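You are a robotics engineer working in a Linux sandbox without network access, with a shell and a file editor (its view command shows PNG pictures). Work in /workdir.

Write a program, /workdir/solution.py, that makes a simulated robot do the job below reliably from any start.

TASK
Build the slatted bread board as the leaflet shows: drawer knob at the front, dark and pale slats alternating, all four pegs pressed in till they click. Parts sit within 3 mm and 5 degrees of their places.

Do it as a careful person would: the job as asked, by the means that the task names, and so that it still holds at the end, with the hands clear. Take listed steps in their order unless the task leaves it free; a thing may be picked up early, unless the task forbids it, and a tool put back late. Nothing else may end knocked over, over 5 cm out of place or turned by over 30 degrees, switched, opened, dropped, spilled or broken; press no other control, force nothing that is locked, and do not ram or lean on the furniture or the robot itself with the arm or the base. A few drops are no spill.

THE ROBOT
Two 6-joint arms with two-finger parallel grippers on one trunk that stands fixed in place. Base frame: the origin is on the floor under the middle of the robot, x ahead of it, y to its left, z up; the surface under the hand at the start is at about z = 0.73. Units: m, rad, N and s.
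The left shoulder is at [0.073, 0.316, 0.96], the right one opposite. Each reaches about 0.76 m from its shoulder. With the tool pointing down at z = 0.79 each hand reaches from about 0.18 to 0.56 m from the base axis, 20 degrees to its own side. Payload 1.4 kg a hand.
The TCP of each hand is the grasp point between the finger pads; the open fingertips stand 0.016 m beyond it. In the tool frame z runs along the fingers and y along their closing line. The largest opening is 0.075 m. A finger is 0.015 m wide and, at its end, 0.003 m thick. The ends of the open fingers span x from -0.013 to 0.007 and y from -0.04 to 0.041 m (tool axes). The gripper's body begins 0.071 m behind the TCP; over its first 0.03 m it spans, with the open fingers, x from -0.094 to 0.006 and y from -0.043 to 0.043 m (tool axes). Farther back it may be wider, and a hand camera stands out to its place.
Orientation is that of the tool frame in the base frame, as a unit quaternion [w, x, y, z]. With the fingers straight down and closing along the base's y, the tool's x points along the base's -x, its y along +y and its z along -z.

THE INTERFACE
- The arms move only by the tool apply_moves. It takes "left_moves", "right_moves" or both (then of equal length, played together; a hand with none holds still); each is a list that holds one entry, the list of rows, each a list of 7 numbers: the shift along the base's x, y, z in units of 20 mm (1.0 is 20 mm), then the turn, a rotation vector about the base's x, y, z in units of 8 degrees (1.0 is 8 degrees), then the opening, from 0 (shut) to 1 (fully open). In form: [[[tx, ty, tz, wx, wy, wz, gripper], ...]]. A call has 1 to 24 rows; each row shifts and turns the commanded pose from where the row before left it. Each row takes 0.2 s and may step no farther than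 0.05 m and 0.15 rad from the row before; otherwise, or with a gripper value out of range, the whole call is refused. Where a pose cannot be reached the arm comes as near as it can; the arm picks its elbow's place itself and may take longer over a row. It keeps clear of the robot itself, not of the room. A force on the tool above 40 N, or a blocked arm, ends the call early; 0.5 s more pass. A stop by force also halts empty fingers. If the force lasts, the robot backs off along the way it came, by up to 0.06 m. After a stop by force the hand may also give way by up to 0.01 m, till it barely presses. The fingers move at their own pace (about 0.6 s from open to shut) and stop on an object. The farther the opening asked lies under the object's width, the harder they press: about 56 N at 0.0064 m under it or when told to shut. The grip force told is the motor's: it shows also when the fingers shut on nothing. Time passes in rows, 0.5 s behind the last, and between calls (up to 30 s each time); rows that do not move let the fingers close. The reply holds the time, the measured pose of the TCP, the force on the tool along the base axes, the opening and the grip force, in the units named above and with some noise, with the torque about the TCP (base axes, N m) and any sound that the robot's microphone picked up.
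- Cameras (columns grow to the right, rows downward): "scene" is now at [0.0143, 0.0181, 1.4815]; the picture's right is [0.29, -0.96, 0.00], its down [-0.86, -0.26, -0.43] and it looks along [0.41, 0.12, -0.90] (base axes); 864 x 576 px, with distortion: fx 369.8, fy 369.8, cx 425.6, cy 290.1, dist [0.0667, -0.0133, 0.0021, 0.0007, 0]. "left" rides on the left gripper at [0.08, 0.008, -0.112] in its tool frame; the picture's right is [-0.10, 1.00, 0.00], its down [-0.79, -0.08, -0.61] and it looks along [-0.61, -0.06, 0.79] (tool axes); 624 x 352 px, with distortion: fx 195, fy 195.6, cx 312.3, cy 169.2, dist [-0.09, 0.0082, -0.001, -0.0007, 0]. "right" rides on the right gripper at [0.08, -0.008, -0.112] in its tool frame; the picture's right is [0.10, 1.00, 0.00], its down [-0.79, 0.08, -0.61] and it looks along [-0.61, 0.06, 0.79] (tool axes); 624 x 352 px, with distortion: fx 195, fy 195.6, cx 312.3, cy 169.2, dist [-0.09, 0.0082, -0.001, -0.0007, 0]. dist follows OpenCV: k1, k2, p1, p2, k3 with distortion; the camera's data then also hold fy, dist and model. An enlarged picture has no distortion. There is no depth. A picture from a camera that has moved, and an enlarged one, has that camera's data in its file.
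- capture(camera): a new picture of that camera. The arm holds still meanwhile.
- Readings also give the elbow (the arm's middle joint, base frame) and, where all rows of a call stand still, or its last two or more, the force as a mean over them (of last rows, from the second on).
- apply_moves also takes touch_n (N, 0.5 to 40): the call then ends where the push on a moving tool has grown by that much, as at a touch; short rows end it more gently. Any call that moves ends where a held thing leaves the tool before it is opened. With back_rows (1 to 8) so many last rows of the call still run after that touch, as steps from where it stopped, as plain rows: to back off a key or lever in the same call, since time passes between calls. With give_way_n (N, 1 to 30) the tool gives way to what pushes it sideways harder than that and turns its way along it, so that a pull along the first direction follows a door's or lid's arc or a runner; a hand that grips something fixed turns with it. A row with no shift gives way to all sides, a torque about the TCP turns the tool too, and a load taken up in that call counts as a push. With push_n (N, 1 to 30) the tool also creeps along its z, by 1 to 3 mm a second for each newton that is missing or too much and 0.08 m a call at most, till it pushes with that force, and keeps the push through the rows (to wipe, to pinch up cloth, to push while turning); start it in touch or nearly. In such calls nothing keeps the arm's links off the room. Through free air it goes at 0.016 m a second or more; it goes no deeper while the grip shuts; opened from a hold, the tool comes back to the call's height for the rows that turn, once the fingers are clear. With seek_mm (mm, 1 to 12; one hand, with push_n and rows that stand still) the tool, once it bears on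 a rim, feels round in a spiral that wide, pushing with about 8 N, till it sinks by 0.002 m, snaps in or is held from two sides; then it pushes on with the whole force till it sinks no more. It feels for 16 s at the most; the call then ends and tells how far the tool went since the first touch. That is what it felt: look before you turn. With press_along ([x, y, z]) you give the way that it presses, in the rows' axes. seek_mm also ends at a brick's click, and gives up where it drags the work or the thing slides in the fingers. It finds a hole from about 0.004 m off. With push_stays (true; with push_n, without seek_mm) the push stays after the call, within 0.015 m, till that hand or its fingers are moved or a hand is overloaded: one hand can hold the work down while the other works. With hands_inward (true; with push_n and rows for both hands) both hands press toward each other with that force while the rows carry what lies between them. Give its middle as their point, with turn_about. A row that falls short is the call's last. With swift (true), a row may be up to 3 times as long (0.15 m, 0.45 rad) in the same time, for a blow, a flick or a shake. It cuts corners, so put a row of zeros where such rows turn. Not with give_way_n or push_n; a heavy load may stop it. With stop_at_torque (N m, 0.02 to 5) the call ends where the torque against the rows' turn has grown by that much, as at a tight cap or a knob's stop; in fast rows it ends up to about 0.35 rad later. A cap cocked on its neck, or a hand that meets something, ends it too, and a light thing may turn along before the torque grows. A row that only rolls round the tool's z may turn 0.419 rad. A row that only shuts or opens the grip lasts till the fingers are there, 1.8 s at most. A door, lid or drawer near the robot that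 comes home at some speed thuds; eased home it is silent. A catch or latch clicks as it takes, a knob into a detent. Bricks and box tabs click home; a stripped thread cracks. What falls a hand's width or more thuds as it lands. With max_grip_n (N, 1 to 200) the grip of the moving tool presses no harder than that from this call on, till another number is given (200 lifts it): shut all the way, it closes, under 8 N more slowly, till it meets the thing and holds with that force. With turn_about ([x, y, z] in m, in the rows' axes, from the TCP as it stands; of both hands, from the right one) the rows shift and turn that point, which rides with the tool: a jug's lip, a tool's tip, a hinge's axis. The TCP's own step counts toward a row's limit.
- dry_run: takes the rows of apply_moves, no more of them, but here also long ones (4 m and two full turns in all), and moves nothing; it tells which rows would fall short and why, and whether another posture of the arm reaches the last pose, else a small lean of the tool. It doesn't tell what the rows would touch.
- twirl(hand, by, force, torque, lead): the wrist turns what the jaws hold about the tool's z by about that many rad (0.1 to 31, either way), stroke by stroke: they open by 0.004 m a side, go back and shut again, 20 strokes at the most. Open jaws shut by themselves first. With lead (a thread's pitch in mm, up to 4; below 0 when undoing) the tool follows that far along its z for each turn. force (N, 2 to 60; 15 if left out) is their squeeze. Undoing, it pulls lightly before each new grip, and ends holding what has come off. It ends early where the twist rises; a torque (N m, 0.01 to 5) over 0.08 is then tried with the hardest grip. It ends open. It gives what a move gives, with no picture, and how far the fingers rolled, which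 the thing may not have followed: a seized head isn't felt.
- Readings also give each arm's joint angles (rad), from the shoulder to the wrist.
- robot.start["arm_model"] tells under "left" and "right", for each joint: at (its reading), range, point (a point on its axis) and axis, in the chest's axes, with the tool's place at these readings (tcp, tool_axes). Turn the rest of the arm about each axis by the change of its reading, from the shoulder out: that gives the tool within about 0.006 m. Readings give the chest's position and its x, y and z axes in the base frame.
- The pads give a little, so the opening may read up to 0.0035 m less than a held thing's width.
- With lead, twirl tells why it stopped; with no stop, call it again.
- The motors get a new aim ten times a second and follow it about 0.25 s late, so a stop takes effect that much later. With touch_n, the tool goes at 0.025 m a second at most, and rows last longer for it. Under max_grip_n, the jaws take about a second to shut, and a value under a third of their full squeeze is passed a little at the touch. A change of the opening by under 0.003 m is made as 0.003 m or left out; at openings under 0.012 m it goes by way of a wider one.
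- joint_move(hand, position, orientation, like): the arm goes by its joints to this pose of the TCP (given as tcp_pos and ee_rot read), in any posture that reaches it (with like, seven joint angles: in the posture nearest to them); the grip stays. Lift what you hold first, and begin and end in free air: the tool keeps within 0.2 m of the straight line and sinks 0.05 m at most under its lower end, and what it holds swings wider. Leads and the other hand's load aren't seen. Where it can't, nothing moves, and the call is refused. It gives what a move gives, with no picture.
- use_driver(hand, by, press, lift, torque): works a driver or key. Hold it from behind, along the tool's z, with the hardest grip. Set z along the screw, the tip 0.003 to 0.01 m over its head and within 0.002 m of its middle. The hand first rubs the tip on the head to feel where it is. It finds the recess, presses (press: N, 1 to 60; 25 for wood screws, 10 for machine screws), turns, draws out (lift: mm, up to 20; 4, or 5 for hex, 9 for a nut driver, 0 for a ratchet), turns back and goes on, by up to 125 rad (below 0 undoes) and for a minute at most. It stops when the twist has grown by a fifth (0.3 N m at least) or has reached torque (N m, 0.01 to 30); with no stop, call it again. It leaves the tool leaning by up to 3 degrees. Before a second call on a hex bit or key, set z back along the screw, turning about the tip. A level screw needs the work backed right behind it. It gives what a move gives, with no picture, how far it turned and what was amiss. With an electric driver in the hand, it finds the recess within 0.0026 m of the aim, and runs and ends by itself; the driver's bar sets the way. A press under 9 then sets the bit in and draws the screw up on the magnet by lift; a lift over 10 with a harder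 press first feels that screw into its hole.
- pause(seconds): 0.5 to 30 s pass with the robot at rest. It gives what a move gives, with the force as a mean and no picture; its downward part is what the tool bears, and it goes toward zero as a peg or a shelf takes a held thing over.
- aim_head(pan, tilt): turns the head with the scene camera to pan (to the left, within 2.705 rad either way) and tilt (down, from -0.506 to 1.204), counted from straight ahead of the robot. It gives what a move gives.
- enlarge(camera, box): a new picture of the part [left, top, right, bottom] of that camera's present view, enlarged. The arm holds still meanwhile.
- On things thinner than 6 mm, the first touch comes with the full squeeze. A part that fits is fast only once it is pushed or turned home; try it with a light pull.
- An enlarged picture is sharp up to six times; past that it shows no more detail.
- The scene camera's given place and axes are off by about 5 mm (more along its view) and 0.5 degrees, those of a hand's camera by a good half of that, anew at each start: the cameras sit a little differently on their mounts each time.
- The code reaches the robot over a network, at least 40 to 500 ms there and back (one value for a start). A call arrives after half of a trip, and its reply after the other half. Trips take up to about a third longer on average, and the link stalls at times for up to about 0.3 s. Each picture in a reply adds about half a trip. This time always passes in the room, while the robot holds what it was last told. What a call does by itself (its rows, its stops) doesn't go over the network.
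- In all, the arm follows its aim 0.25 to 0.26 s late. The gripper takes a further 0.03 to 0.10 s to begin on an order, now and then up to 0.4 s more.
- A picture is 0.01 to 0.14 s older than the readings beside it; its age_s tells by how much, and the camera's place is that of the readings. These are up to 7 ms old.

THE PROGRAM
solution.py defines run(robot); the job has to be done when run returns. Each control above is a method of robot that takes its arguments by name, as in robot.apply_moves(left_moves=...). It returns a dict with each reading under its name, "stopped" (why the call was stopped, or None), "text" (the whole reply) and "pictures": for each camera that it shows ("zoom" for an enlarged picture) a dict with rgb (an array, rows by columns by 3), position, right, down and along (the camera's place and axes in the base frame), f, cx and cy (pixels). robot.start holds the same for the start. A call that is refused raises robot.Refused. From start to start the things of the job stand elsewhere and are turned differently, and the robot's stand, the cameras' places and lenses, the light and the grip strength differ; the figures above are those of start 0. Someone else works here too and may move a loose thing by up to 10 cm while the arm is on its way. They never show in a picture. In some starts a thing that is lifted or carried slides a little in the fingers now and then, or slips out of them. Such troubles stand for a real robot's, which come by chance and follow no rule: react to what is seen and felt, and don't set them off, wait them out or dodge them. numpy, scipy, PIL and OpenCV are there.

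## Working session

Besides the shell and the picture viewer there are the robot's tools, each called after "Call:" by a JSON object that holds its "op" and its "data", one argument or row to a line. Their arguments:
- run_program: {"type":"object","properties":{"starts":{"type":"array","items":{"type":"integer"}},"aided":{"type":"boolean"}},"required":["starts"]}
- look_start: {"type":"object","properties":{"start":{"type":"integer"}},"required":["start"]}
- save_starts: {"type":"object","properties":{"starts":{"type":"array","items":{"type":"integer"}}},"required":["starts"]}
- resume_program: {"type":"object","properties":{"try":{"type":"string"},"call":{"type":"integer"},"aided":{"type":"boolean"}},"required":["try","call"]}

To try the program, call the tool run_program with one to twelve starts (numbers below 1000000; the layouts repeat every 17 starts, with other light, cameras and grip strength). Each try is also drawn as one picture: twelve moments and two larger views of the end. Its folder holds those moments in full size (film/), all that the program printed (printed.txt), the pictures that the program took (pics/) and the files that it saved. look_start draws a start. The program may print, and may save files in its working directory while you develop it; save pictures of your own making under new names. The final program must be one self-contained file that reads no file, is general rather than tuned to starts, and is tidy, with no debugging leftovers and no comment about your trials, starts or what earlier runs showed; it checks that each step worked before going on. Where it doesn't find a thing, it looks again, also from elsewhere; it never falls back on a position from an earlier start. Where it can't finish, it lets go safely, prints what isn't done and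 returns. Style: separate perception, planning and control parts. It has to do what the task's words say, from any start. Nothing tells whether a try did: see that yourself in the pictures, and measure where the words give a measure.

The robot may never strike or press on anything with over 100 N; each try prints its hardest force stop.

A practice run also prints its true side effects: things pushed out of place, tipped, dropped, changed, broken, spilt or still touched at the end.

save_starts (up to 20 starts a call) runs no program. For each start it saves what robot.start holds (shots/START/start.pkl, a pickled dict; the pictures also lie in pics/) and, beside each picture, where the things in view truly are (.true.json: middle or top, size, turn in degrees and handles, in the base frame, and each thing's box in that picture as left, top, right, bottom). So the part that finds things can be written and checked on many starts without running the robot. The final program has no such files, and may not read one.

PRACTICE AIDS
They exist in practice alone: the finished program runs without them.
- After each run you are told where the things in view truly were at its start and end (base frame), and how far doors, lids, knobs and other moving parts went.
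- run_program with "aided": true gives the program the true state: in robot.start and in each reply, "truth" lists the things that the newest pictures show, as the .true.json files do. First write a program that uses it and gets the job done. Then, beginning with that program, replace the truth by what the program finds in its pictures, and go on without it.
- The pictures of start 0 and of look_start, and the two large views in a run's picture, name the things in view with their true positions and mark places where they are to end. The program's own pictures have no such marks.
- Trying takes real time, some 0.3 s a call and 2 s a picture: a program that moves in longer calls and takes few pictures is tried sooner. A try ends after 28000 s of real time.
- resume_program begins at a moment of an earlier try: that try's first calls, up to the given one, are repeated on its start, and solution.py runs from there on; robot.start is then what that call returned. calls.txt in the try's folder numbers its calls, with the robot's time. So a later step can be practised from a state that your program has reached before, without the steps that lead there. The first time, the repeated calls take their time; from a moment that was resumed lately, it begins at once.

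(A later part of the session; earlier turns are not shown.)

```bash
cd /workdir; cat src/40_plan.py src/50_control.py
```

```text
# ---------------------------------------------------------------------------
# Planning: grasps, resting places and routes
# ---------------------------------------------------------------------------

# site: a frame on the part at the fingertips' level, with y along what is gripped;
# shifts: where along it to grip, toward the hand's camera (best first, then the range);
# spares: by how much the fingers open beyond the width, if there is room
Grip = namedtuple("Grip", "width site shifts spares rolls")
SLAT_GRIP = Grip(12, pose((0, 0, 2 * MM)), (25, -20, 50), (14, 7), (0, 8, 15, 22))
GRIPS = {
    "rail": Grip(24, pose((0, 0, 7 * MM)), (35, -15, 70), (20, 9), (0, 8)),
    "back": Grip(16, pose((0, 0, 12.5 * MM)), (5, -25, 45), (18, 9), (0, 8, 15, 22)),
    "drawer": Grip(8.8, flat_pose(0, -111.25 * MM, 7 * MM, np.pi / 2), (30, -55, 55), (16, 8), (0, 8)),
    "dark": SLAT_GRIP,
    "pale": SLAT_GRIP,
    "keeper": Grip(24, pose((0, 0, 3 * MM)), (35, -15, 70), (14, 7), (0, 8, 14, 20)),
    "peg": Grip(16, pose((0, 0, 56 * MM)), None, (12, 7), (0,)),
}
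ONTO = pose(R=np.array([[0.0, 1, 0], [1, 0, 0], [0, 0, -1]]))
TIP = 16 * MM
FINGERTIP = np.array([5, 0, 15.5]) * MM
HOVER = 45 * MM
LETTING_GO = 6 * MM

# Tool poses in a part's frame, what each costs in sight and hold, and the width that it grips
Grasps = namedtuple("Grasps", "poses costs widths")
# rest is where the part is to be put down for a new grasp, or None
Move = namedtuple("Move", "cost hand part grasp width roll rest")
# A flat strip that is taken with a roll stays cocked between the pads
REGRASP_COST, COCKING_COST, WEDGING_COST = 5.0, 10.0, 12.0


def bar_grasps(grip):
    best, first, last = grip.shifts
    for pitch, shift, spin in itertools.product(range(-30, 36, 5), range(first, last + 1, 10), (0, np.pi)):
        tips = pose((0, shift * MM, 6 * MM * abs(np.sin(pitch * DEG))))
        yield (grip.site @ turn(z=spin) @ tips @ ONTO @ turn(y=-pitch * DEG) @ pose((0, 0, -TIP)),
               abs(pitch) / 15 + (max(abs(pitch) - 15, 0) / 12) ** 2 + ((shift - best) / 25) ** 2,
               grip.width * MM)


def head_grasps(grip):
    """With the pitch at zero the peg points along the fingers; above zero the camera sees its tip."""
    for pitch, spin in itertools.product(range(-10, 61, 5), range(0, 360, 20)):
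        depth = (2.7 if 25 <= pitch < 65 else 4.5) * MM
        yield (grip.site @ turn(z=spin * DEG) @ ONTO @ turn(y=-pitch * DEG) @ pose((0, 0, depth - TIP)),
               abs(pitch - 15) / 20 + max(pitch - 25, 0) / 10 + max(pitch - 50, 0) / 4, grip.width * MM)


def lying_grasps():
    """Ways to lift a lying peg out of a tight spot: by its head, by its shaft or between its ends."""
    holds = []
    for (z, width, cost), pitch, lean, flip in itertools.product(
            ((56, 16, 0), (60, 16, 0.7), (16, 8, 1), (7, 8, 1.3)), range(55, 130, 10), (0, 10, -10, 20, -20), (1, -1)):
        holds.append((pose((0, 0, z * MM)) @ turn(z=lean * DEG) @ ONTO @ turn(y=pitch * DEG) @ turn(z=(1 - flip) * np.pi / 2),
                      cost + abs(pitch - 85) / 25 + abs(lean) / 8, width * MM))
    for lean, flip in itertools.product(range(-30, 31, 6), (1, -1)):
        holds.append((pose((0, 0, PEG_LENGTH / 2 * MM)) @ turn(z=lean * DEG) @ ONTO @ turn(y=np.pi / 2)
                      @ turn(z=flip * np.pi / 2), 2.5 + abs(lean) / 12, PEG_LENGTH * MM))
    for T, cost, width in holds:
        lying = lying_peg(0, 0, 0, 0) @ T
        T = T @ pose((-np.clip(-12 * lying[2, 0], -3, 3) * MM, 0, 0))
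        corners = [(x * MM, y * (width / 2 + 6 * MM), 0) for x in (-5.3, 6.5) for y in (-1, 1)]
        height = carry(lying_peg(0, 0, 0, 0) @ T, corners)[:, 2].min()
        depth = min((height - 0.7 * MM) / -lying[2, 2], 5 * MM)
        if depth > 0.8 * MM:
            yield T @ pose((0, 0, depth - TIP)), cost + max(3 - depth / MM, 0), width


def tabulated(grasps):
    return Grasps(*map(np.array, zip(*grasps)))


GRASPS = {kind: tabulated((head_grasps if kind == "peg" else bar_grasps)(grip)) for kind, grip in GRIPS.items()}
LYING_GRASPS = tabulated(lying_grasps())
TOWING_GRASPS = tabulated(bar_grasps(GRIPS["rail"]._replace(shifts=(-25, -45, 85))))
SKINS = {kind: SHAPES[kind].skin(7 * MM) for kind in GRIPS}
FINGER_SKIN = np.vstack([(lambda p: p[p[:, 2] > -15 * MM])(FINGERS[1].skin(3 * MM)),
                         (lambda p: p[p[:, 2] <= -15 * MM])(FINGERS[1].skin(9 * MM))])
BODY_SKIN = np.vstack([PALM.skin(16 * MM), CAMERA_ARM.skin(12 * MM)])


def gripper_points(opening, wedging=False):
    """Points on the gripper, and the room that each wants around it.

    Wedging fingers need room for their tips alone: farther up they may nudge a loose thing aside.
    """
    finger = FINGER_SKIN + (0, opening / 2, 0)
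    points = np.vstack([finger, finger * (1, -1, 1), BODY_SKIN])
    up = TIP - points[:, 2]
    wanted = np.clip(0.9 * MM + 0.06 * up, 0, 7 * MM)
    return points, np.where(wedging & (up < 35 * MM), 0.5 * MM - 0.25 * up, wanted)


def off_the_trunk(points):
    """How far points are from the robot's own column and shoulders."""
    x, y, z = points.T
    return np.minimum(np.hypot(x, y) - 0.17, np.max([x - 0.135, np.abs(y) - 0.44, z - 0.97], 0)).min()


def off_the_mats(rests):
    """Parts show less well against the bare table."""
    return 1.5 * (rests[:, 2, 3] < TABLE_Z + 6 * MM)


class Planner:
    """Chooses how to take parts and where to put them, clear of all that is on the table."""

    def __init__(self, hands, table):
        self.hands, self.table = hands, table

    def margin(self, points):
        """How far points in the room are within the fence and off the robot's trunk."""
        (right, left, ahead), low, high = self.table.fence, points.min(0), points.max(0)
        return min(low[1] - right, left - high[1], ahead - high[0], off_the_trunk(points))

    def into_bounds(self, points, margin):
        """The level shift that gives points such a margin."""
        (right, left, ahead), low, high = self.table.fence, points.min(0), points.max(0)
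        return (1.2 * max(margin - off_the_trunk(points), 0) - max(margin + high[0] - ahead, 0),
                max(margin + right - low[1], 0) - max(margin + high[1] - left, 0))

    def gap(self, points, wanted, without=()):
        """By how much points in the room miss the table and all on it, beyond the room they want."""
        wanted = np.broadcast_to(wanted, len(points))
        gap = (points[:, 2] - TABLE_Z - wanted).min()
        near = points[:, 2] - wanted < TABLE_Z + 0.11
        points, wanted = points[near], wanted[near]
        for body in self.table.obstacles() if len(points) else ():
            if body in without:
                continue
            local, (a, b) = carry(inverse(body.T), points), body.shape.bounds
            if body.kind in ROUND:
                local = np.c_[np.hypot(local[:, 0], local[:, 1]), 0 * local[:, 1], local[:, 2]]
            some = np.maximum(a - local, local - b).max(1) - wanted < gap
            if some.any():
                blocks, local = body.shape.blocks, local[some, None]
                outside = np.maximum(blocks[:, 0] - local, local - blocks[:, 1]).max(2).min(1)
                gap = min(gap, (outside - wanted[some]).min())
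        return gap

    def clear(self, T, opening, without=(), wedging=False):
        points, wanted = gripper_points(opening, wedging)
        points = carry(T, points)
        return self.margin(points) > 7 * MM and self.gap(points, wanted, without) > 0

    @staticmethod
    def strain(hand, T):
        """The cost of working at tool poses: higher where a step went wrong, infinite out of reach."""
        room = hand.model.room(T)
        above = hand.model.room(pose(UP * 0.6 * HOVER) @ T)
        cost = (np.maximum(0.22 - room, 0) / 0.1) ** 2 + (np.maximum(0.11 - room, 0) / 0.035) ** 2
        for bad in hand.mishaps:
            cost = cost + 2.0 * ((np.linalg.norm(T[..., :2, 3] - bad[:2, 3], axis=-1) < 15 * MM)
                                 & (np.linalg.norm(T[..., :3, :3] - bad[:3, :3], axis=(-1, -2)) < 0.2))
        return np.where((room > 0.025) & (above > 0), cost, np.inf)

    @staticmethod
    def rolled(part, grasp, roll):
        """The tool's pose for a grasp, leant about the part's length; the part then follows."""
        site = GRIPS[part.kind].site @ pose((0, 0, 4 * MM))
        return part.T @ site @ turn(y=roll * DEG) @ inverse(site) @ grasp

    def picks(self, hand, part, grasps):
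        """For each grasp of a part where it lies: the cost, and the roll that it needs."""
        rolls = np.array([sign * r for r in GRIPS[part.kind].rolls for sign in (1, -1)][1:])
        cost = np.array([self.strain(hand, self.rolled(part, grasps.poses, r)) + abs(r) / 3.5 for r in rolls])
        if part.kind == "peg" and grasps is not LYING_GRASPS:
            cost[:, np.abs((part.T @ grasps.poses)[:, 2, 1]) > 0.12] = np.inf
        return cost.min(0) + grasps.costs, rolls[cost.argmin(0)]

    def opening_for(self, part, T, width):
        """The widest opening with which the fingers fit round a part, or None."""
        openings = (width + spare * MM for spare in GRIPS[part.kind].spares)
        return next((opening for opening in openings if self.clear(T, opening)), None)

    def tightness(self, part, grasp, roll, width):
        """What it costs to get the fingers round a part where it lies."""
        T = self.rolled(part, grasp, roll)
        if self.opening_for(part, T, width) is not None:
            return 0.0
        return WEDGING_COST if self.clear(T, width + LETTING_GO, wedging=True) else np.inf

    def can_leave(self, part, goal, grasp, width):
        """Whether the fingers fit, and can open, with a part at a goal."""
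        before = part.local
        part.put(goal)
        fits = self.clear(goal @ grasp, width + LETTING_GO)
        part.local = before
        return fits

    def direct(self, part, goals, grasps=None):
        """The cheapest way of taking a part to one of the goals in one grasp."""
        grasps, best = grasps or GRASPS[part.kind], None
        for hand in self.hands:
            (pick, rolls), tried = self.picks(hand, part, grasps), set()
            if part.kind == "keeper":
                pick = pick + COCKING_COST * (np.abs(rolls) > 10)
            total = pick + self.strain(hand, goals[:, None] @ grasps.poses)
            for _ in range(800):
                g, n = np.unravel_index(total.argmin(), total.shape)
                grasp, width = grasps.poses[n], grasps.widths[n]
                if total[g, n] >= (best.cost if best else np.inf):
                    break
                if n not in tried:
                    tried.add(n)
                    total[:, n] += self.tightness(part, grasp, rolls[n], width)
                elif not self.can_leave(part, goals[g], grasp, width):
                    total[g, n] = np.inf
                else:
                    best = Move(total[g, n], hand, part, grasp, width, rolls[n], None)
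        return best

    def rests(self, part):
        """Poses in which a part can be put down on something level and free."""
        low, high = self.table.area
        xs, ys = np.arange(low[0], high[0], 20 * MM), np.arange(low[1], high[1], 20 * MM)
        a, b = part.shape.bounds
        overhang = 0 if part.kind == "peg" else 5
        if part.kind == "peg":
            lying, a, b = lying_peg(0, 0, 0, 0), (-8 * MM, -31 * MM), (8 * MM, 31 * MM)
        else:
            lying = pose((-(a[0] + b[0]) / 2, -(a[1] + b[1]) / 2, 0))
            a, b = -(b - a) / 2, (b - a) / 2
        levels, blocked = self.table.floor_plan(part)
        outline = np.array([(x, y) for x in np.linspace(a[0] - 8 * MM, b[0] + 8 * MM, 5)
                            for y in np.linspace(a[1] - 8 * MM, b[1] + 8 * MM, 25)])
        middles, poses = np.array(list(itertools.product(xs, ys))), []
        for yaw in np.arange(0, 360, 15) * DEG:
            cells = self.table.cells(middles[:, None] + outline @ rotation(UP * yaw)[:2, :2].T)
            under, middle = levels[cells], levels[self.table.cells(middles)]
            level = np.abs(under - middle[:, None]) < MM
            bearing = level.reshape(len(middles), 5, 25)[:, :, overhang:25 - overhang].all((1, 2))
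            good = bearing & (level | (under < middle[:, None])).all(1) & ~blocked[cells].any(1)
            poses += [flat_pose(*xy, z, yaw) @ lying for xy, z in zip(middles[good], middle[good])]
        return np.array(poses).reshape(-1, 4, 4)

    def finishing(self, hand, part, goals, grasps):
        """For each grasp: the cost of leaving a part at the best of the goals."""
        costs = self.strain(hand, goals[:, None] @ grasps.poses)
        return np.array([next((costs[g, n] for g in np.argsort(costs[:, n])[:24] if np.isfinite(costs[g, n])
                               and self.can_leave(part, goals[g], grasp, width)), np.inf)
                         for n, (grasp, width) in enumerate(zip(grasps.poses, grasps.widths))]) + grasps.costs

    def by_way_of(self, part, goals):
        """The first of two moves that take a part to a goal with a new grasp in between."""
        first = second = GRASPS[part.kind]
        rests = self.rests(part)
        if not len(rests) or (part.kind == "peg" and part.T[2, 2] > 0.5):
            return None
        if part.kind == "peg":
            level = (np.abs((rests[0] @ second.poses)[:, 2, 1]) < 0.12) & ((rests[0] @ second.poses)[:, 2, 2] < -0.79)
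            first, second = LYING_GRASPS, Grasps(*(column[level] for column in second))
        rests = rests[np.random.default_rng(0).permutation(len(rests))[:1500]]
        way = np.linalg.norm(rests[:, :2, 3] - goals[0, :2, 3], axis=1) / 0.3 + off_the_mats(rests)
        picks = [self.picks(hand, part, first) for hand in self.hands]
        there = np.array([self.strain(hand, rests[:, None] @ first.poses) + pick
                          for hand, (pick, _) in zip(self.hands, picks)])
        on = np.array([self.strain(hand, rests[:, None] @ second.poses) + self.finishing(hand, part, goals, second)
                       for hand in self.hands])
        tried = set()
        for _ in range(1500):
            total = there.min((0, 2)) + on.min((0, 2)) + way
            k = total.argmin()
            if not np.isfinite(total[k]):
                break
            i, n = np.unravel_index(there[:, k].argmin(), there[:, k].shape)
            j, m = np.unravel_index(on[:, k].argmin(), on[:, k].shape)
            grasp, width, roll = first.poses[n], first.widths[n], picks[i][1][n]
            if (i, n) not in tried:
                tried.add((i, n))
                there[i, :, n] += self.tightness(part, grasp, roll, width)
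            elif not self.can_leave(part, rests[k], grasp, width):
                there[:, k, n] = np.inf
            elif not self.can_leave(part, rests[k], second.poses[m], second.widths[m] + 6 * MM):
                on[:, k, m] = np.inf
            else:
                return Move(total[k] + REGRASP_COST, self.hands[i], part, grasp, width, roll, rests[k])
        return None

    def move_for(self, parts, goals):
        """The next move that brings one of the parts toward one of the goals, or None."""
        moves = [m for m in (self.direct(part, goals) for part in parts) if m]
        for part in parts:
            if min([m.cost for m in moves if m.rest is None] + [np.inf]) > REGRASP_COST + 3 and all(
                    m.rest is None for m in moves):
                moves += [m for m in [self.by_way_of(part, goals)] if m]
        return min(moves, key=lambda move: move.cost, default=None)

    def goal_for(self, hand, goals, drop=4 * MM):
        """The number of the nearest goal that suits the way in which the load is held, or None.

        The fingers have to fit with the load no higher over the goal than it may drop.
        """
        part, opening = hand.load, hand.load_width + LETTING_GO
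        tools = goals @ inverse(part.local)
        way = np.linalg.norm(goals[:, :3, 3] - part.T[:3, 3], axis=1) / 0.3
        twist = np.linalg.norm(goals[:, :3, :3] - part.T[:3, :3], axis=(1, 2)) / 10
        costs = np.where(tools[:, 2, 2] < -0.4, self.strain(hand, tools), np.inf)
        costs += way + twist + off_the_mats(goals)
        return next((k for k in np.argsort(costs)[:800] if np.isfinite(costs[k])
                     and self.clear(shifted(tools[k], UP * drop), opening, [part])), None)

    def rest_for(self, hand):
        """A free place for the load as it is held; a peg that can't be laid down goes into an empty holder."""
        choices = [self.rests(hand.load)]
        if hand.load.kind == "peg":
            pegs = [peg.T[:3, 3] for peg in self.table.loose("peg")]
            empty = [holder for holder in self.table.of_kind("holder")
                     if all(np.linalg.norm(peg - holder.T[:3, 3]) > 5 * MM for peg in pegs)]
            choices.append(np.array([holder.T @ turn(z=spin * DEG) for holder in empty for spin in range(0, 360, 20)]))
        for drop, rests in itertools.product((4 * MM, 12 * MM), filter(len, choices)):
            k = self.goal_for(hand, rests, drop)
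            if k is not None:
                return rests[k]
        raise Setback("there is no place for the %s" % hand.load.kind)

    def press_for(self, peg):
        """The hand and the tool's pose for shut fingertips on a peg's head.

        The soft wrist gives way least if its joints stand straight over the fingertips.
        """
        head, options = carry(peg.T, (0, 0, PEG_LENGTH * MM)), []
        for hand, lean, yaw in itertools.product(self.hands, range(0, 31, 3), range(0, 360, 20)):
            kinematics = hand.model.kinematics
            sideways = unit(np.cross(head - kinematics.foot, UP))
            in_line = pose(R=aligning(unit(FINGERTIP - kinematics.wrist), UP))
            T = (pose(head) @ turn(*sideways * lean * DEG) @ turn(z=yaw * DEG)
                 @ ONTO @ in_line @ pose(-FINGERTIP))
            lever = np.abs(kinematics.jacobian(T, FINGERTIP)[2, 3:]).sum()
            options.append((self.strain(hand, T) + lever / (8 * MM) + 1.5 * hand.parked, hand, T))
        for cost, hand, T in sorted(options, key=lambda option: option[0]):
            if np.isfinite(cost) and self.clear(T, 0.0, [peg]):
                return hand, T
        raise Setback("no hand can press the peg")

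    def route(self, hand, goal):
        """Legs of tool poses from where the hand is to a goal: up, across as low as is safe, down."""
        start, (points, _) = hand.frame.T, gripper_points(hand.opening)
        if hand.load:
            points = np.vstack([points[::3], carry(hand.load.local, SKINS[hand.load.kind])])
        swing = yaw_of(goal @ inverse(start))
        ends = [carry(T, points) for T in (start, goal)]
        margin, options = min(14 * MM, *map(self.margin, ends)), []
        least_room = min(0.01, *hand.model.room(np.array([start, goal])) - 0.005)
        for height in min(end[:, 2].min() for end in ends) + np.arange(0, 0.16, 0.015):
            for winding in sorted(swing + np.array([0, 2, -2]) * np.pi, key=abs)[:2]:
                across = [self.eased(hand, T, points, height, margin)
                          for T in self.sweep(hand, start, goal, winding)]
                room = hand.model.room(np.array(across)).min() - least_room
                if room < -0.04:
                    continue
                gap = min(min(self.gap(passing, 14 * MM, [hand.load]), self.margin(passing) - margin + 3 * MM)
                          for passing in (carry(T, points) for T in across))
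                legs = [[start, across[0]], across, [across[-1], goal]]
                if gap > 0 and room > 0:
                    return legs
                if gap > -10 * MM:
                    options.append((min(gap, 0) + 0.25 * min(room, 0), legs))
        if not options:
            raise Setback("no clear way for the %s hand" % hand.side)
        return max(options, key=lambda option: option[0])[1]

    @staticmethod
    def sweep(hand, start, goal, winding):
        """Poses with the wrist on a straight line and the tool turning about the vertical."""
        wrist = hand.model.kinematics.wrist
        a, b = carry(start, wrist), carry(goal, wrist)
        rest = rotvec(inverse(turn(z=winding) @ start) @ goal)
        count = int(np.linalg.norm(b - a) / 0.02 + (abs(winding) + np.linalg.norm(rest)) / 0.12) + 2
        return [pose(a + t * (b - a), turn(z=t * winding) @ start @ turn(*t * rest)) @ pose(-wrist)
                for t in np.linspace(0, 1, count)]

    def eased(self, hand, T, points, height, margin):
        """A pose raised over a height and kept within bounds; a folded arm is let out, another leant outward."""
        kinematics, options = hand.model.kinematics, []
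        outward = unit((T[:3, 3] - kinematics.foot) * (1, 1, 0))
        folded = kinematics.joints(T)[2] > 2.2
        for step in range(16):
            eased = (shifted(T, outward * step * 4 * MM) if folded else
                     pose(T[:3, 3], turn(*np.cross(outward, UP) * step * 2 * DEG) @ T))
            eased[2, 3] += max(height - carry(eased, points)[:, 2].min(), 0)
            eased[:2, 3] += self.into_bounds(carry(eased, points), margin)
            options.append((hand.model.room(eased), eased))
            if options[-1][0] > 0.04:
                break
        return max(options, key=lambda option: option[0])[1]


# ---------------------------------------------------------------------------
# Control: one hand
# ---------------------------------------------------------------------------

FULL_OPENING = 75 * MM
ROW_SHIFT, ROW_TURN, ROWS_PER_CALL = 20 * MM, 8 * DEG, 24
FAST, GENTLE = 40 * MM, 8 * MM
SHORTFALL = re.compile(r"row (?P<row>\d+): .*?short by (?P<shift>[\d.]+) m and (?P<turn>[\d.]+) rad")


def between(A, B, t):
    return pose(A[:3, 3] + t * (B[:3, 3] - A[:3, 3]), A @ turn(*t * rotvec(inverse(A) @ B)))


def paced(poses, step, ease=True):
    """Poses for successive rows along a path; eased, it starts and ends at half speed."""
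    ways = [offset(A, B) for A, B in zip(poses, poses[1:])]
    angle = min(step / 0.08, 0.125)
    lengths = [max(np.linalg.norm(w[:3]) / step, np.linalg.norm(w[3:]) / angle, 1e-6) for w in ways]
    marks = np.r_[0, np.cumsum(lengths)]
    speeds = np.ones(int(np.ceil(marks[-1])))
    if ease and marks[-1] > 0.5:
        speeds = np.r_[0.5, speeds[1:], 0.5]
    places = np.interp(np.cumsum(speeds) / speeds.sum() * marks[-1], marks, np.arange(len(marks)))
    starts = np.minimum(places.astype(int), len(ways) - 1)
    return [between(poses[k], poses[k + 1], p - k) for k, p in zip(starts, places)]


class Hand:
    """Moves one arm to true poses, and knows where its fingers, camera and load are."""

    def __init__(self, robot, side):
        self.robot, self.side, start = robot, side, robot.start
        model = start["arm_model"][side]
        chest = pose(start["chest position"], np.array(start["chest axes"]).T)
        self.model = Calibration(Kinematics(model, chest))
        self.reading = self.command = chest @ pose(model["tcp"], np.array(model["tool_axes"]).T)
        self.lens = start["pictures"][side]
        self.mount = inverse(self.reading) @ camera_pose(self.lens)
        self.seen_at = self.reading
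        self.frame = Frame(self.reading)
        self.camera = Frame(self.mount, self.frame)
        self.fingers = {s: Body("robot", np.eye(4), self.frame, FINGERS[s], False) for s in FINGERS}
        self.bodies = [Body("robot", np.eye(4), self.frame, PALM, False), *self.fingers.values()]
        self.opening, self.load, self.parked, self.calibrated = FULL_OPENING, None, False, False
        self.load_width, self.shortfall, self.mishaps = 0.0, 0.0, []
        self.take_in(start)

    def take_in(self, reply):
        self.reply = reply
        self.reading = pose(reply[self.side + "_tcp_pos"], from_quaternion(reply[self.side + "_ee_rot"]))
        self.width, self.elbow = reply[self.side + "_width"], reply[self.side + "_elbow"]
        self.frame.local = self.model.true(self.reading)
        for side, finger in self.fingers.items():
            finger.local = pose((0, side * self.width / 2, 0))

    def arm(self):
        """What else of the arm may hide things from the scene camera, roughly."""
        elbow = carry(inverse(self.frame.T), self.elbow) / MM
        shape = Shape().hull(CAMERA_ARM.corners / MM, "robot")
        shape.rod((-44, 0, -240), elbow, 45, "robot", outline=False)
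        return Body("robot", np.eye(4), self.frame, shape, False)

    def in_steps(self, targets):
        """Commands for successive rows that lead through some targets, none too long for a row or a joint."""
        steps = []
        for A, B in zip([self.command] + targets, targets):
            shift, twist = np.linalg.norm(offset(A, B).reshape(2, 3), axis=1)
            bend = np.ptp(self.model.kinematics.joints(np.array([A, B]))[:, 2])
            count = int(max(shift / 0.049, twist / 0.148, bend / 0.2)) + 1
            steps += [between(A, B, (k + 1) / count) for k in range(count)]
        return steps

    def row(self, A, B):
        shift, twist = B[:3, 3] - A[:3, 3], rotvec(B @ inverse(A))
        return np.r_[shift / ROW_SHIFT, twist / ROW_TURN, self.opening / FULL_OPENING].round(5).tolist()

    def play(self, poses, **options):
        """Rows through true poses; gives why they were stopped, or None. It goes on after a near miss."""
        steps = self.in_steps([self.model.reading(T) for T in poses])
        self.parked = False
        while steps:
            batch, steps = steps[:ROWS_PER_CALL], steps[ROWS_PER_CALL:]
            rows = [self.row(A, B) for A, B in zip([self.command] + batch, batch)]
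            self.take_in(self.robot.apply_moves(**{self.side + "_moves": [rows]}, **options))
            stopped, fell_short = self.reply["stopped"], "out of reach" in self.reply["text"]
            self.command = self.reading if stopped or fell_short or "push_n" in options else batch[-1]
            self.mind_load()
            if stopped:
                return stopped
            if fell_short:
                miss = SHORTFALL.search(self.reply["text"])
                if not miss or float(miss["shift"]) > 15 * MM or float(miss["turn"]) > 6 * DEG:
                    return "a pose was out of reach"
                steps = self.in_steps(batch[int(miss["row"]):] + steps)
        return None

    def heard_click(self):
        return any(sound in str(self.reply.get("heard")) for sound in ("click", "snap"))

    def mind_load(self):
        part = self.load
        if part and (self.width < self.load_width - 4 * MM or "left the tool" in (self.reply["stopped"] or "")):
            part.ride_on(None)
            self.load = None
            raise Setback("the %s slipped out of the fingers" % part.kind)

    def trace(self, poses, step=GENTLE):
        """Goes through poses that may bring it into light touch with the work."""
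        path = [self.aim] + list(poses)
        stopped = self.play([T for leg in zip(path, path[1:]) for T in paced(leg, step, ease=False)])
        if stopped:
            raise Setback(stopped)

    @property
    def aim(self):
        return self.model.true(self.command)

    def follow(self, legs, step=FAST):
        """Goes along paths in free air, and takes up half of what the arm then falls short by."""
        legs = [[self.aim] + legs[0][1:]] + legs[1:]
        stopped = self.play([T for leg in legs for T in paced(leg, step)])
        if stopped:
            raise Setback(stopped)
        self.shortfall, twist = np.linalg.norm(offset(self.command, self.reading).reshape(2, 3), axis=1)
        share = 1 / max(2, self.shortfall / (6 * MM), twist / (3 * DEG))
        self.command = between(self.command, self.reading, share)

    def go(self, T, step=FAST):
        self.follow([[self.aim, T]], step)

    def settle(self, T, points, tolerance, tries=4):
        """Goes to a pose till the given points of the tool are within tolerance of their places."""
        for _ in range(tries):
            miss = carry(self.frame.T, points) - carry(T, points)
            if np.linalg.norm(miss * (1, 1, 0.4), axis=1).max() < tolerance:
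                break
            self.go(T, GENTLE)
            if self.shortfall > 8 * MM:
                raise Setback("something holds the %s hand back" % self.side)

    def relax(self):
        """Stops pulling or pushing on whatever holds the hand back."""
        self.play(paced([self.aim, self.model.true(self.reading)], GENTLE, ease=False))

    def set_opening(self, opening):
        self.opening = opening
        return self.play([self.aim])

    def picture(self, box):
        """An enlarged picture from the hand's camera, once it is at rest; the hand's pose is taken from it."""
        for _ in range(4):
            picture = self.robot.enlarge(camera=self.side, box=list(box))["pictures"]["zoom"]
            before, self.reading = self.reading, camera_pose(picture) @ inverse(self.mount)
            shift, twist = np.linalg.norm(offset(before, self.reading).reshape(2, 3), axis=1)
            if shift < 2.3 * MM and twist < 0.4 * DEG:
                break
        self.model.drift(self.seen_at, self.reading)
        self.seen_at = self.reading
        self.frame.local = self.model.true(self.reading)
        return View(picture, self.camera)
```

```bash
cd /workdir/dev; cat tail.py snaplib.py ed.py t98.py; ls ../snaps ../runs | tail -40
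```

```text
# ======================= development only =======================
import pickle, time, traceback
np.set_printoptions(precision=1, suppress=True, linewidth=200)
LIMIT = 5400; _T0 = time.time(); _LOG = []; _NOTES = open("notes.txt", "w"); _CLOCK = [0.0]


def note(*words):
    text = " ".join("%.2f" % w if isinstance(w, float) else str(np.array(w).ravel()) if isinstance(w, (np.ndarray, list, tuple)) else str(w) for w in words)
    _NOTES.write("%d %.0f %s\n" % (len(_LOG), _CLOCK[0], text)); _NOTES.flush()


class Recorder:
    def __init__(self, robot):
        self.robot, self.start, self.Refused = robot, robot.start, robot.Refused

    def __getattr__(self, name):
        def call(**kw):
            if time.time() - _T0 > LIMIT: raise RuntimeError('dev time limit')
            reply = getattr(self.robot, name)(**kw)
            _LOG.append((name, kw, reply)); _CLOCK[0] = reply.get("time_s", _CLOCK[0])
            if reply.get("stopped"): note("STOP", reply["stopped"][:90])
            if reply.get("heard"): note("SOUND", reply["heard"])
            if "out of reach" in reply["text"]: note("REACH")
            return reply
        return call


def run(robot):
    rec = Recorder(robot); t0 = time.time(); job = None
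    try:
        job = Job(rec)
        DEV(job)
    except Exception:
        note(traceback.format_exc()); print(traceback.format_exc()[-200:])
    finally:
        pickle.dump((robot.start, _LOG), open("log.pkl", "wb"))
        print("done", len(job.done), "clicked", len(job.clicked), "real %.0f" % (time.time() - t0))


def DEV(job):
    if not job.work(): job.give_up()

PATIENCE = 4
from lib import *
import lib,copy,functools
Shape.__deepcopy__=lambda s,memo:s
class Old:
    def __new__(cls,*a): o=object.__new__(cls); o.t=a; return o
class U(pickle.Unpickler):
    def find_class(s,m,n):
        if m=='lib': return lib.__dict__.get(n,Old)
        return super().find_class(m,n)
def lit(v):
    if isinstance(v,(list,tuple)): return [lit(x) for x in v]
    if isinstance(v,View) and v.image is None: v.image=cv2.GaussianBlur(v.rgb.astype(np.float32),(0,0),0.7)
    return v
class Snap: pass
def snaps(run,tag=None,calls=None):
    for k,name,d in U(open(f'/workdir/snaps/{run}.pkl','rb')).load():
        if (tag and name not in tag.split()) or (calls and k not in calls): continue
        s=Snap(); s.__dict__.update(d); s.k,s.tag,s.run=k,name,run
        for v in [s.view,*s.args,*s.tiles]: lit(v)
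        for b in s.table.bodies:
            if b.kind in SHAPES: b.shape=SHAPES[b.kind]
        s.eyes=Eyes(None,s.hands,s.table); s.eyes.tiles,s.eyes.scene=s.tiles,s.scene
        s.planner=Planner(s.hands,s.table); s.skills=Skills(s.hands,s.table,s.eyes,s.planner)
        yield s
def snap(run,tag,k): return next(snaps(run,tag,[k]))
def say(*w): print('  ',*[np.round(x,2) if isinstance(x,(float,np.ndarray,tuple)) else x for x in w])
def label(im,t): cv2.putText(im,t,(5,18),0,0.5,(0,0,0),3); cv2.putText(im,t,(5,18),0,0.5,(0,255,255),1); return im
R10=['010_start%d'%s for s in (1,3,6,7,8,9,11,14,15,16)]
R11=['011_start%d'%s for s in (17,18,19,21,22,23,25,29,30,31,33)]
NAME={v:k for k,v in KIND.items()}
@functools.lru_cache(2)
def truths(run):
    f=f'/workdir/snaps/{run}.truth'
    if not os.path.exists(f):
        S,L=pickle.load(open(f'/workdir/runs/{run}/log.pkl','rb'))
        pickle.dump([r.get('truth',[]) for r in [S]+[x[2] for x in L]],open(f,'wb'))
    return pickle.load(open(f,'rb'))
def true_base(run,k):
    T=truths(run)
    for j in sorted(range(len(T)),key=lambda j:(j>k)*1000+abs(j-k)):
        for t in T[j]:
            if 'base' in t['name']: return t
def true_centre(s,part):
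    """true centre of the like thing nearest to part, in the model's room frame (anchored on the base)"""
    B=true_base(s.run,s.k); b=s.table.base.T
    yaw=yaw_of(b); dy=(B['yaw']*DEG-yaw+np.pi/2)%np.pi-np.pi/2
    dy=0 if abs(dy)<1.2*DEG else dy
    M=flat_pose(*b[:2,3],TABLE_Z,-dy)@inverse(flat_pose(*B['centre'][:2],TABLE_Z,0))
    c=[(carry(M,t['centre']),t) for t in truths(s.run)[s.k] if t['name']==NAME[part.kind]]
    return min(c,key=lambda x:np.linalg.norm(x[0]-part.centre),default=(None,None))
def error(s,part):
    c,t=true_centre(s,part)
    if c is None: return None
    R=part.T[:3,:3] if part.kind!='peg' else np.eye(3)
    return np.r_[(part.centre-c)@R/MM,np.degrees(np.arccos(np.clip(part.T[2,2],-1,1)))-t['tilt']]
def sub(f,a,b):
    f='/workdir/src/'+f; s=open(f).read(); assert s.count(a)==1,(f,a,s.count(a)); open(f,'w').write(s.replace(a,b))
def cut(f,a,b,new):
    """replace from the start of a up to the start of b (None: end of file)"""
    f='/workdir/src/'+f; s=open(f).read(); assert s.count(a)==1,(f,a,s.count(a)); i=s.index(a); j=len(s) if b is None else s.index(b,i+1)
    open(f,'w').write(s[:i]+new+s[j:])
# pivot check at is_below with the hand's view only
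from snaplib import *
for run in sys.argv[1:]:
    S,L=pickle.load(open(f'/workdir/runs/{run}/log.pkl','rb')); out=[]
    for s in snaps(run,'is_below'):
        hand=s.args[0]; part=hand.load; goal=s.args[1]
        if part.kind in('peg','keeper'): continue
        pics=[L[k][2]['pictures']['zoom'] for k in (s.k,)]
        class R:
            def enlarge(self,**k): return L[s.k][2]
        hand.robot=R()
        try: view=s.eyes.look(hand,bent=True)
        except Setback: continue
        before=miss_of(part,goal)[:,2]/MM; loc=part.local.copy()
        s.eyes.find_load(hand,[view],spread((1,0.4,0.6),(0.3,2.5,0.3)))
        after=miss_of(part,goal)[:,2]/MM
        s.k+=1; c,t=true_centre(s,part); th=s.args[2]/MM
        bad=t is not None and t['tilt']>=3
        flag=after.max()>th+3
        if bad or flag or after.max()>th+1.5: print(run[-2:],s.k,part.kind,'thr %.1f'%th,'before',before.round(1),'after',after.round(1),'true z %.1f t%d'%((c[2]-carry(goal,np.mean(part.shape.bounds,0))[2])/MM,t['tilt']),'FLAG' if flag else '', 'old-ok' if before.max()<th else '')
        else: out.append(round(after.max()-th,1))
    print(run,'rest',*out)
fb_012_start44.pkl
fb_012_start45.pkl
fb_012_start47.pkl
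fb_012_start50.pkl
fb_013_start51.pkl
fb_013_start52.pkl
fb_013_start54.pkl
fb_013_start55.pkl
fb_013_start56.pkl
fb_013_start57.pkl
fb_013_start59.pkl
fb_013_start60.pkl
fb_013_start63.pkl
fb_013_start64.pkl
fb_013_start65.pkl
fb_013_start66.pkl
pk_012_start34.pkl
pk_012_start35.pkl
pk_012_start36.pkl
pk_012_start37.pkl
pk_012_start38.pkl
pk_012_start39.pkl
pk_012_start41.pkl
pk_012_start43.pkl
pk_012_start44.pkl
pk_012_start45.pkl
pk_012_start47.pkl
pk_012_start50.pkl
pk_013_start51.pkl
pk_013_start52.pkl
pk_013_start54.pkl
pk_013_start55.pkl
pk_013_start56.pkl
pk_013_start57.pkl
pk_013_start59.pkl
pk_013_start60.pkl
pk_013_start63.pkl
pk_013_start64.pkl
pk_013_start65.pkl
pk_013_start66.pkl
```

```bash
cd /workdir/dev; cat snap.py; ls ../snaps | grep 015; cat t97.py | head -30; cat t96.py; ls ../runs | tail -14
```

```text
# snapshots of the whole job just before chosen methods of a logged run (replayed with the run's own code)
import os,sys,pickle,copy,types
os.environ.setdefault('OMP_NUM_THREADS','1'); os.environ.setdefault('OPENBLAS_NUM_THREADS','1')
run=sys.argv[1]
src=open(f'/workdir/runs/{run}/solution.py').read()
body,tail=src.split('# ======================= development only')
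lib=types.ModuleType('lib'); sys.modules['lib']=lib
exec(compile(body,'run','exec'),lib.__dict__)
for line in tail.split('\n'):
    if line.startswith(('PATIENCE','del STEPS')): exec(line,lib.__dict__)
class Stop(BaseException): pass
class Replay:
    Refused=KeyError
    def __init__(s): s.start,s.L=pickle.load(open(f'/workdir/runs/{run}/log.pkl','rb')); s.k=0
    def __getattr__(s,name):
        if name.startswith('__'): raise AttributeError(name)
        def call(**kw):
            if s.k>=len(s.L): raise Stop()
            n,_,r=s.L[s.k]; s.k+=1
            if n!=name: print('diverged at',s.k,n,name); raise Stop()
            return r
        return call
    def __deepcopy__(s,memo): return None
lib.Shape.__deepcopy__=lambda s,memo:s
def view_copy(s,memo):
    v=lib.View.__new__(lib.View); v.__dict__.update(s.__dict__); v.frame=copy.deepcopy(s.frame,memo); v.image=None; return v
lib.View.__deepcopy__=view_copy
def hand_copy(s,memo):
    v=lib.Hand.__new__(lib.Hand); memo[id(s)]=v
    for k,x in s.__dict__.items(): v.__dict__[k]=x if k=='lens' else None if k in('robot','reply') else copy.deepcopy(x,memo)
    return v
lib.Hand.__deepcopy__=hand_copy
r=Replay(); job=lib.Job(r); out=[]
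def hook(cls,name):
    f=getattr(cls,name)
    def g(self,*a,**k):
        e=job.eyes
        out.append((r.k,name,copy.deepcopy(dict(table=job.table,hands=job.hands,tiles=e.tiles,scene=e.scene,done=job.done,checked=job.checked,args=a,kw=k,view=getattr(job,'last',None)))))
        return f(self,*a,**k)
    setattr(cls,name,g)
pic=lib.Hand.picture
def picture(s,*a,**k): job.last=pic(s,*a,**k); return job.last
lib.Hand.picture=picture
for cls,names in ((lib.Eyes,'find_part find_load find_depth survey follow_board mind_neighbours'),(lib.Planner,'goal_for move_for route'),(lib.Skills,'way_in pass_gate is_below grip let_go')):
    for n in names.split():
        if hasattr(cls,n): hook(cls,n)
try:
    if not job.work(): job.give_up()
except Stop: pass
pickle.dump(out,open(f'/workdir/snaps/{run}.pkl','wb')); print(run,len(out),r.k,len(r.L))
015_start69.pkl
015_start69.truth
015_start74.pkl
015_start76.pkl
015_start76.truth
015_start81.pkl
import glob,sys,pickle,numpy as np
for f in sorted(glob.glob('/workdir/runs/%s_*/notes.txt'%sys.argv[1])):
    S,L=pickle.load(open(f.replace('notes.txt','log.pkl'),'rb')); out=[]; dips=[]; dep=[]
    for l in open(f):
        w=l.replace('[',' ').replace(']',' ').split()
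        if len(w)<3: continue
        k=int(w[0])
        if w[2]=='gate' and 13<float(w[3])<25 and len(w)==7:
            n,kw,r=L[k-2]; side=[x for x in kw if x.endswith('_moves')][0][:-6]
            if abs(float(w[3])-16)>0.01: out.append('%.1f/%.0fN'%(float(w[6])-float(w[3]),r[side+'_wrist_force'][2]))
        if w[2]=='dip': dips.append(round(float(w[-1])))
        if w[2]=='depth': dep.append('%s%s:%d'%('h' if L[k-1][1].get('camera')!='scene' else '',w[3][1:],round(float(w[6]))))
    print(f.split('/')[-2][-2:],*out,'dips',*dips); print('     ',*dep)
import glob,sys,re
for f in sorted(glob.glob('/workdir/runs/%s_*/notes.txt'%sys.argv[1])):
    out=[];cur=None
    for l in open(f):
        w=l.split()
        if len(w)<3: continue
        if w[2]=='MOVE':
            name=' '.join(w[3:w.index('w')-4]); rest=w[w.index('w')-1]=='True'
            cur=[''.join(x[0] for x in name.split()).upper() if 'slat' not in name else name[0]+name[-1],0,0,0,rest]; out.append(cur)
        if w[2]=='aimed': cur[1]+=1
        if w[2]=='peck': cur[2]+=1
        if w[2]=='press': cur=['P',0,0,0,False]; out.append(cur)
        if w[2]=='pressing': cur[1]+=1
        if w[2]=='SETBACK': out.append(['!',0,0,0,False])
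    print(f.split('/')[-2][-2:],' '.join(n+('~' if r else '')+(':%d'%a if a>(2 if n in('BR','D') else 1) else '')+('/%d'%p if p else '') for n,a,p,_,r in out))
013_start66
014_start59
015_start68
015_start69
015_start70
015_start71
015_start72
015_start73
015_start74
015_start76
015_start79
015_start81
015_start83
015_start84
```

```bash
cd /workdir/dev; cat mock.py | head -120; cat t94.py; cat lib.py | head -60
```

```text
# Kinematic dry run of the job's logic: perfect arms, no pictures.
from t16 import *
import lib,random
class Fake:
    Refused=KeyError
    def __init__(s,job,fail): s.job=job; s.t=0; s.calls=0; s.worst=[]; s.fail=fail
    def apply_moves(s,**kw):
        s.calls+=1
        for h in s.job.hands:
            rows=kw.get(h.side+'_moves')
            if not rows: continue
            T=h.reading.copy(); room=9; gap=9
            for r in rows[0]:
                assert np.linalg.norm(r[:3])*0.02<=0.05 and np.linalg.norm(r[3:6])*8*DEG<=0.15 and 0<=r[6]<=1,r
                T=pose(T[:3,3]+np.array(r[:3])*0.02,rotation(np.array(r[3:6])*8*DEG)@T[:3,:3]); s.t+=0.2
                room=min(room,float(h.model.room(h.model.true(T))))
                if h.opening>0 or h.load: gap=min(gap,s.job.planner.gap(carry(h.model.true(T),gripper_points(h.load_width if h.load else h.opening)[0]),0,[h.load]))
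            s.t+=0.8
            if room<-0.015 or gap<-1*MM: print('    ! room %.3f gap %.1f'%(room,gap/MM),[f.name for f in traceback.extract_stack()[-8:-1]])
            w=h.opening if h.opening>0 else s.job.width
            v=rotvec(T); a=np.linalg.norm(v)
            return {h.side+'_tcp_pos':T[:3,3],h.side+'_ee_rot':np.r_[np.cos(a/2),unit(v)*np.sin(a/2)],h.side+'_width':w,h.side+'_elbow':[0.1,0,1.2],'stopped':None,'text':'','heard':'snap',h.side+'_wrist_force':[0,0,0]}
import traceback
def mock(run,fail=0.0,verbose=True):
    job=load_map(run); rb=Fake(job,fail); job.width=0; job.robot=rb
    for h in job.hands:
        h.robot=rb; h.calibrated=True; h.command=h.reading
    e=job.eyes
    def look(*a,**k): rb.t+=0.7
    e.look=look; e.find_part=lambda *a:True; e.mind_neighbours=e.survey=e.search=lambda *a:None; e.find_load=lambda *a:True; e.second_view=lambda h:[]; job.table.bound()
    e.refit=lambda *a:None; e.find_depth=lambda *a:0.9; e.view_table=lambda **k:True; e.stray_of=e.support_for=lambda p:0.9
    g=job.skills.grip
    def grip(m): job.width=m.width; g(m)
    job.skills.grip=grip
    ib=job.skills.is_below
    job.skills.is_below=lambda *a: ib(*a) and random.random()>=fail
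    lib.note=lambda *w: print(' ',round(rb.t),*[round(x,1) if isinstance(x,float) else x for x in w]) if w[0] in ('SETBACK','SLIDE') or (verbose and w[0] in ('MOVE','DRAG')) else None
    t=time.time(); ok=job.work(); print(run,ok,'sim',round(rb.t),'calls',rb.calls,'cpu',round(time.time()-t))
    if not ok: job.give_up()
if __name__=='__main__':
    for r in sys.argv[2:]: mock(r,float(sys.argv[1]),len(sys.argv)==3)
from mock import *
import lib
old=Skills.way_in
def way_in(self,hand,leg,attempt):
    part=hand.load
    if part.kind in('dark','pale') and attempt==0:
        goal=leg.host.T@leg.seat; grasp=inverse(part.local); out=[]
        for a in (0,1):
            way=old(self,hand,leg,a)
            room=hand.model.room(goal@np.array([shifted(way[0],UP*HOLD_OFF),*way])@grasp).min()
            out.append('%+.1f %.2f %s'%((goal@way[0]@grasp)[0,2],room,'' if self.planner.clear(goal@way[len(way)//3]@grasp,hand.load_width,[part]) else 'HIT'))
        print('   ',hand.side[0],int(leg.seat[1,3]*1e3),'|',out[0],'|',out[1] if out[1]!=out[0] else '',end=';')
    return old(self,hand,leg,attempt)
Skills.way_in=way_in
for r in sys.argv[2:]: mock(r,float(sys.argv[1]),False)
import glob,os,pickle,json,time,sys
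os.environ.setdefault('OMP_NUM_THREADS','1'); os.environ.setdefault('OPENBLAS_NUM_THREADS','1')
for _f in sorted(glob.glob('/workdir/src/*.py')): exec(compile(open(_f).read(),_f,'exec'))
np.set_printoptions(precision=2,suppress=True,linewidth=170)
def draw(fit,k=0,sc=2):
    e=fit.edges[k]; im=cv2.resize(e.view.rgb[:,:,::-1],None,fx=sc,fy=sc,interpolation=cv2.INTER_CUBIC)
    d,w=e.peaks(); mv=e.linearise([])[0]
    ok=((np.abs(d-mv[:,None])<2.2*e.noise[:,None])&(w>0.3)).any(1)
    for uv,o in zip(e.uv+mv[:,None]*e.normal,ok):
        cv2.circle(im,tuple(np.round(((uv+0.5)*sc-0.5)*8).astype(int)),10,(0,255,0) if o else (255,0,255),-1,cv2.LINE_AA,3)
    return im
def grid(ims,nc):
    h=max(i.shape[0] for i in ims); w=max(i.shape[1] for i in ims)
    ims=[np.pad(i,((0,h-i.shape[0]),(0,w-i.shape[1]),(0,0))) for i in ims]
    while len(ims)%nc: ims.append(np.zeros_like(ims[0]))
    return np.vstack([np.hstack(ims[i:i+nc]) for i in range(0,len(ims),nc)])
KIND={'bread board base':'base','notched rail':'rail','back rail':'back','crumb drawer':'drawer','dark slat':'dark','pale slat':'pale','keeper strip':'keeper','locking peg':'peg'}
def truth_bodies(truth):
    out=[]
    for t in truth:
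        k=KIND[t['name']]
        if t['tilt']>1: continue
        a=t['yaw']*DEG+(np.pi/2 if k in('back','dark','pale') else 0)
        T=flat_pose(t['centre'][0],t['centre'][1],t['foot_top_z'][0],a)
        if k=='drawer': T=T@pose((0,0.0195,0))
        out.append(Body(k,T))
    return out
def six(v): return np.r_[v[:3]*1e3,v[3:]/DEG]
def undist(p):
    K=np.array([[p['f'],0,p['cx']],[0,p['fy'],p['cy']],[0,0,1]]); K2=K.copy(); K2[1,1]=p['f']
    return dict(p,rgb=cv2.undistort(p['rgb'],K,np.array(p['dist'],float),None,K2))
def survey_tiles(tiles,verbose=True):
    cam=Frame(camera_pose(tiles[0])); views=[View(p,cam) for p in tiles]
    area=(0.15,-0.56),(0.72,0.70); B=[]; F=Finder(PlanView(views,*area),B); t=time.time()
    F.find('mat',2,0.35); F.find('base',1,0.45)
    free={cam:spread(5,0.5)}; free.update({b:leeway(b,5,2) for b in B})
    f=Fit(views,B,free).refine(5*MM,3*MM,1.9*MM)
    F.plan=PlanView(views,*area); F.find_kit()
    free={cam:spread(5,0.5)}; free.update({b:leeway(b,5,2) for b in B})
    f=Fit(views,B,free).refine(3*MM,1.9*MM)
    if verbose:
        print('time',time.time()-t,F.plan.mat_hue,six(f.strayed()[:6]))
        for b in B: print(b.kind,b.centre*1e3,round(yaw_of(b.T)/DEG,1),round(angle_between(b.T[:3,2],UP)/DEG,1),np.round(f.support([b]),2))
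    return cam,views,B,f
def compare(B,truth):
    out=[]
    for t in truth:
        c=[b for b in B if b.kind==KIND[t['name']]]
        if not c: out.append((t['name'],None)); continue
        b=min(c,key=lambda b:np.linalg.norm(b.centre-t['centre'])); out.append((t['name'],(b.centre-t['centre'])*1e3))
    return out
def wire(view,bodies,sc=2,im=None,col=(0,255,255)):
    if im is None: im=cv2.resize(view.rgb[:,:,::-1],None,fx=sc,fy=sc,interpolation=cv2.INTER_CUBIC)
    for b in bodies:
        pts,_=outline_points(view,b,3)
        if not len(pts): continue
        W=carry(b.T,pts); ok=view.shows(W); uv,d=view.project(W[ok])
        if not len(uv): continue
        met=cast(view.frame.T[:3,3],view.rays(uv),bodies)[0]
        for p in uv[met>d-0.002]: cv2.circle(im,tuple(np.round(((p+0.5)*sc-0.5)*8).astype(int)),5,col,-1,cv2.LINE_AA,3)
```

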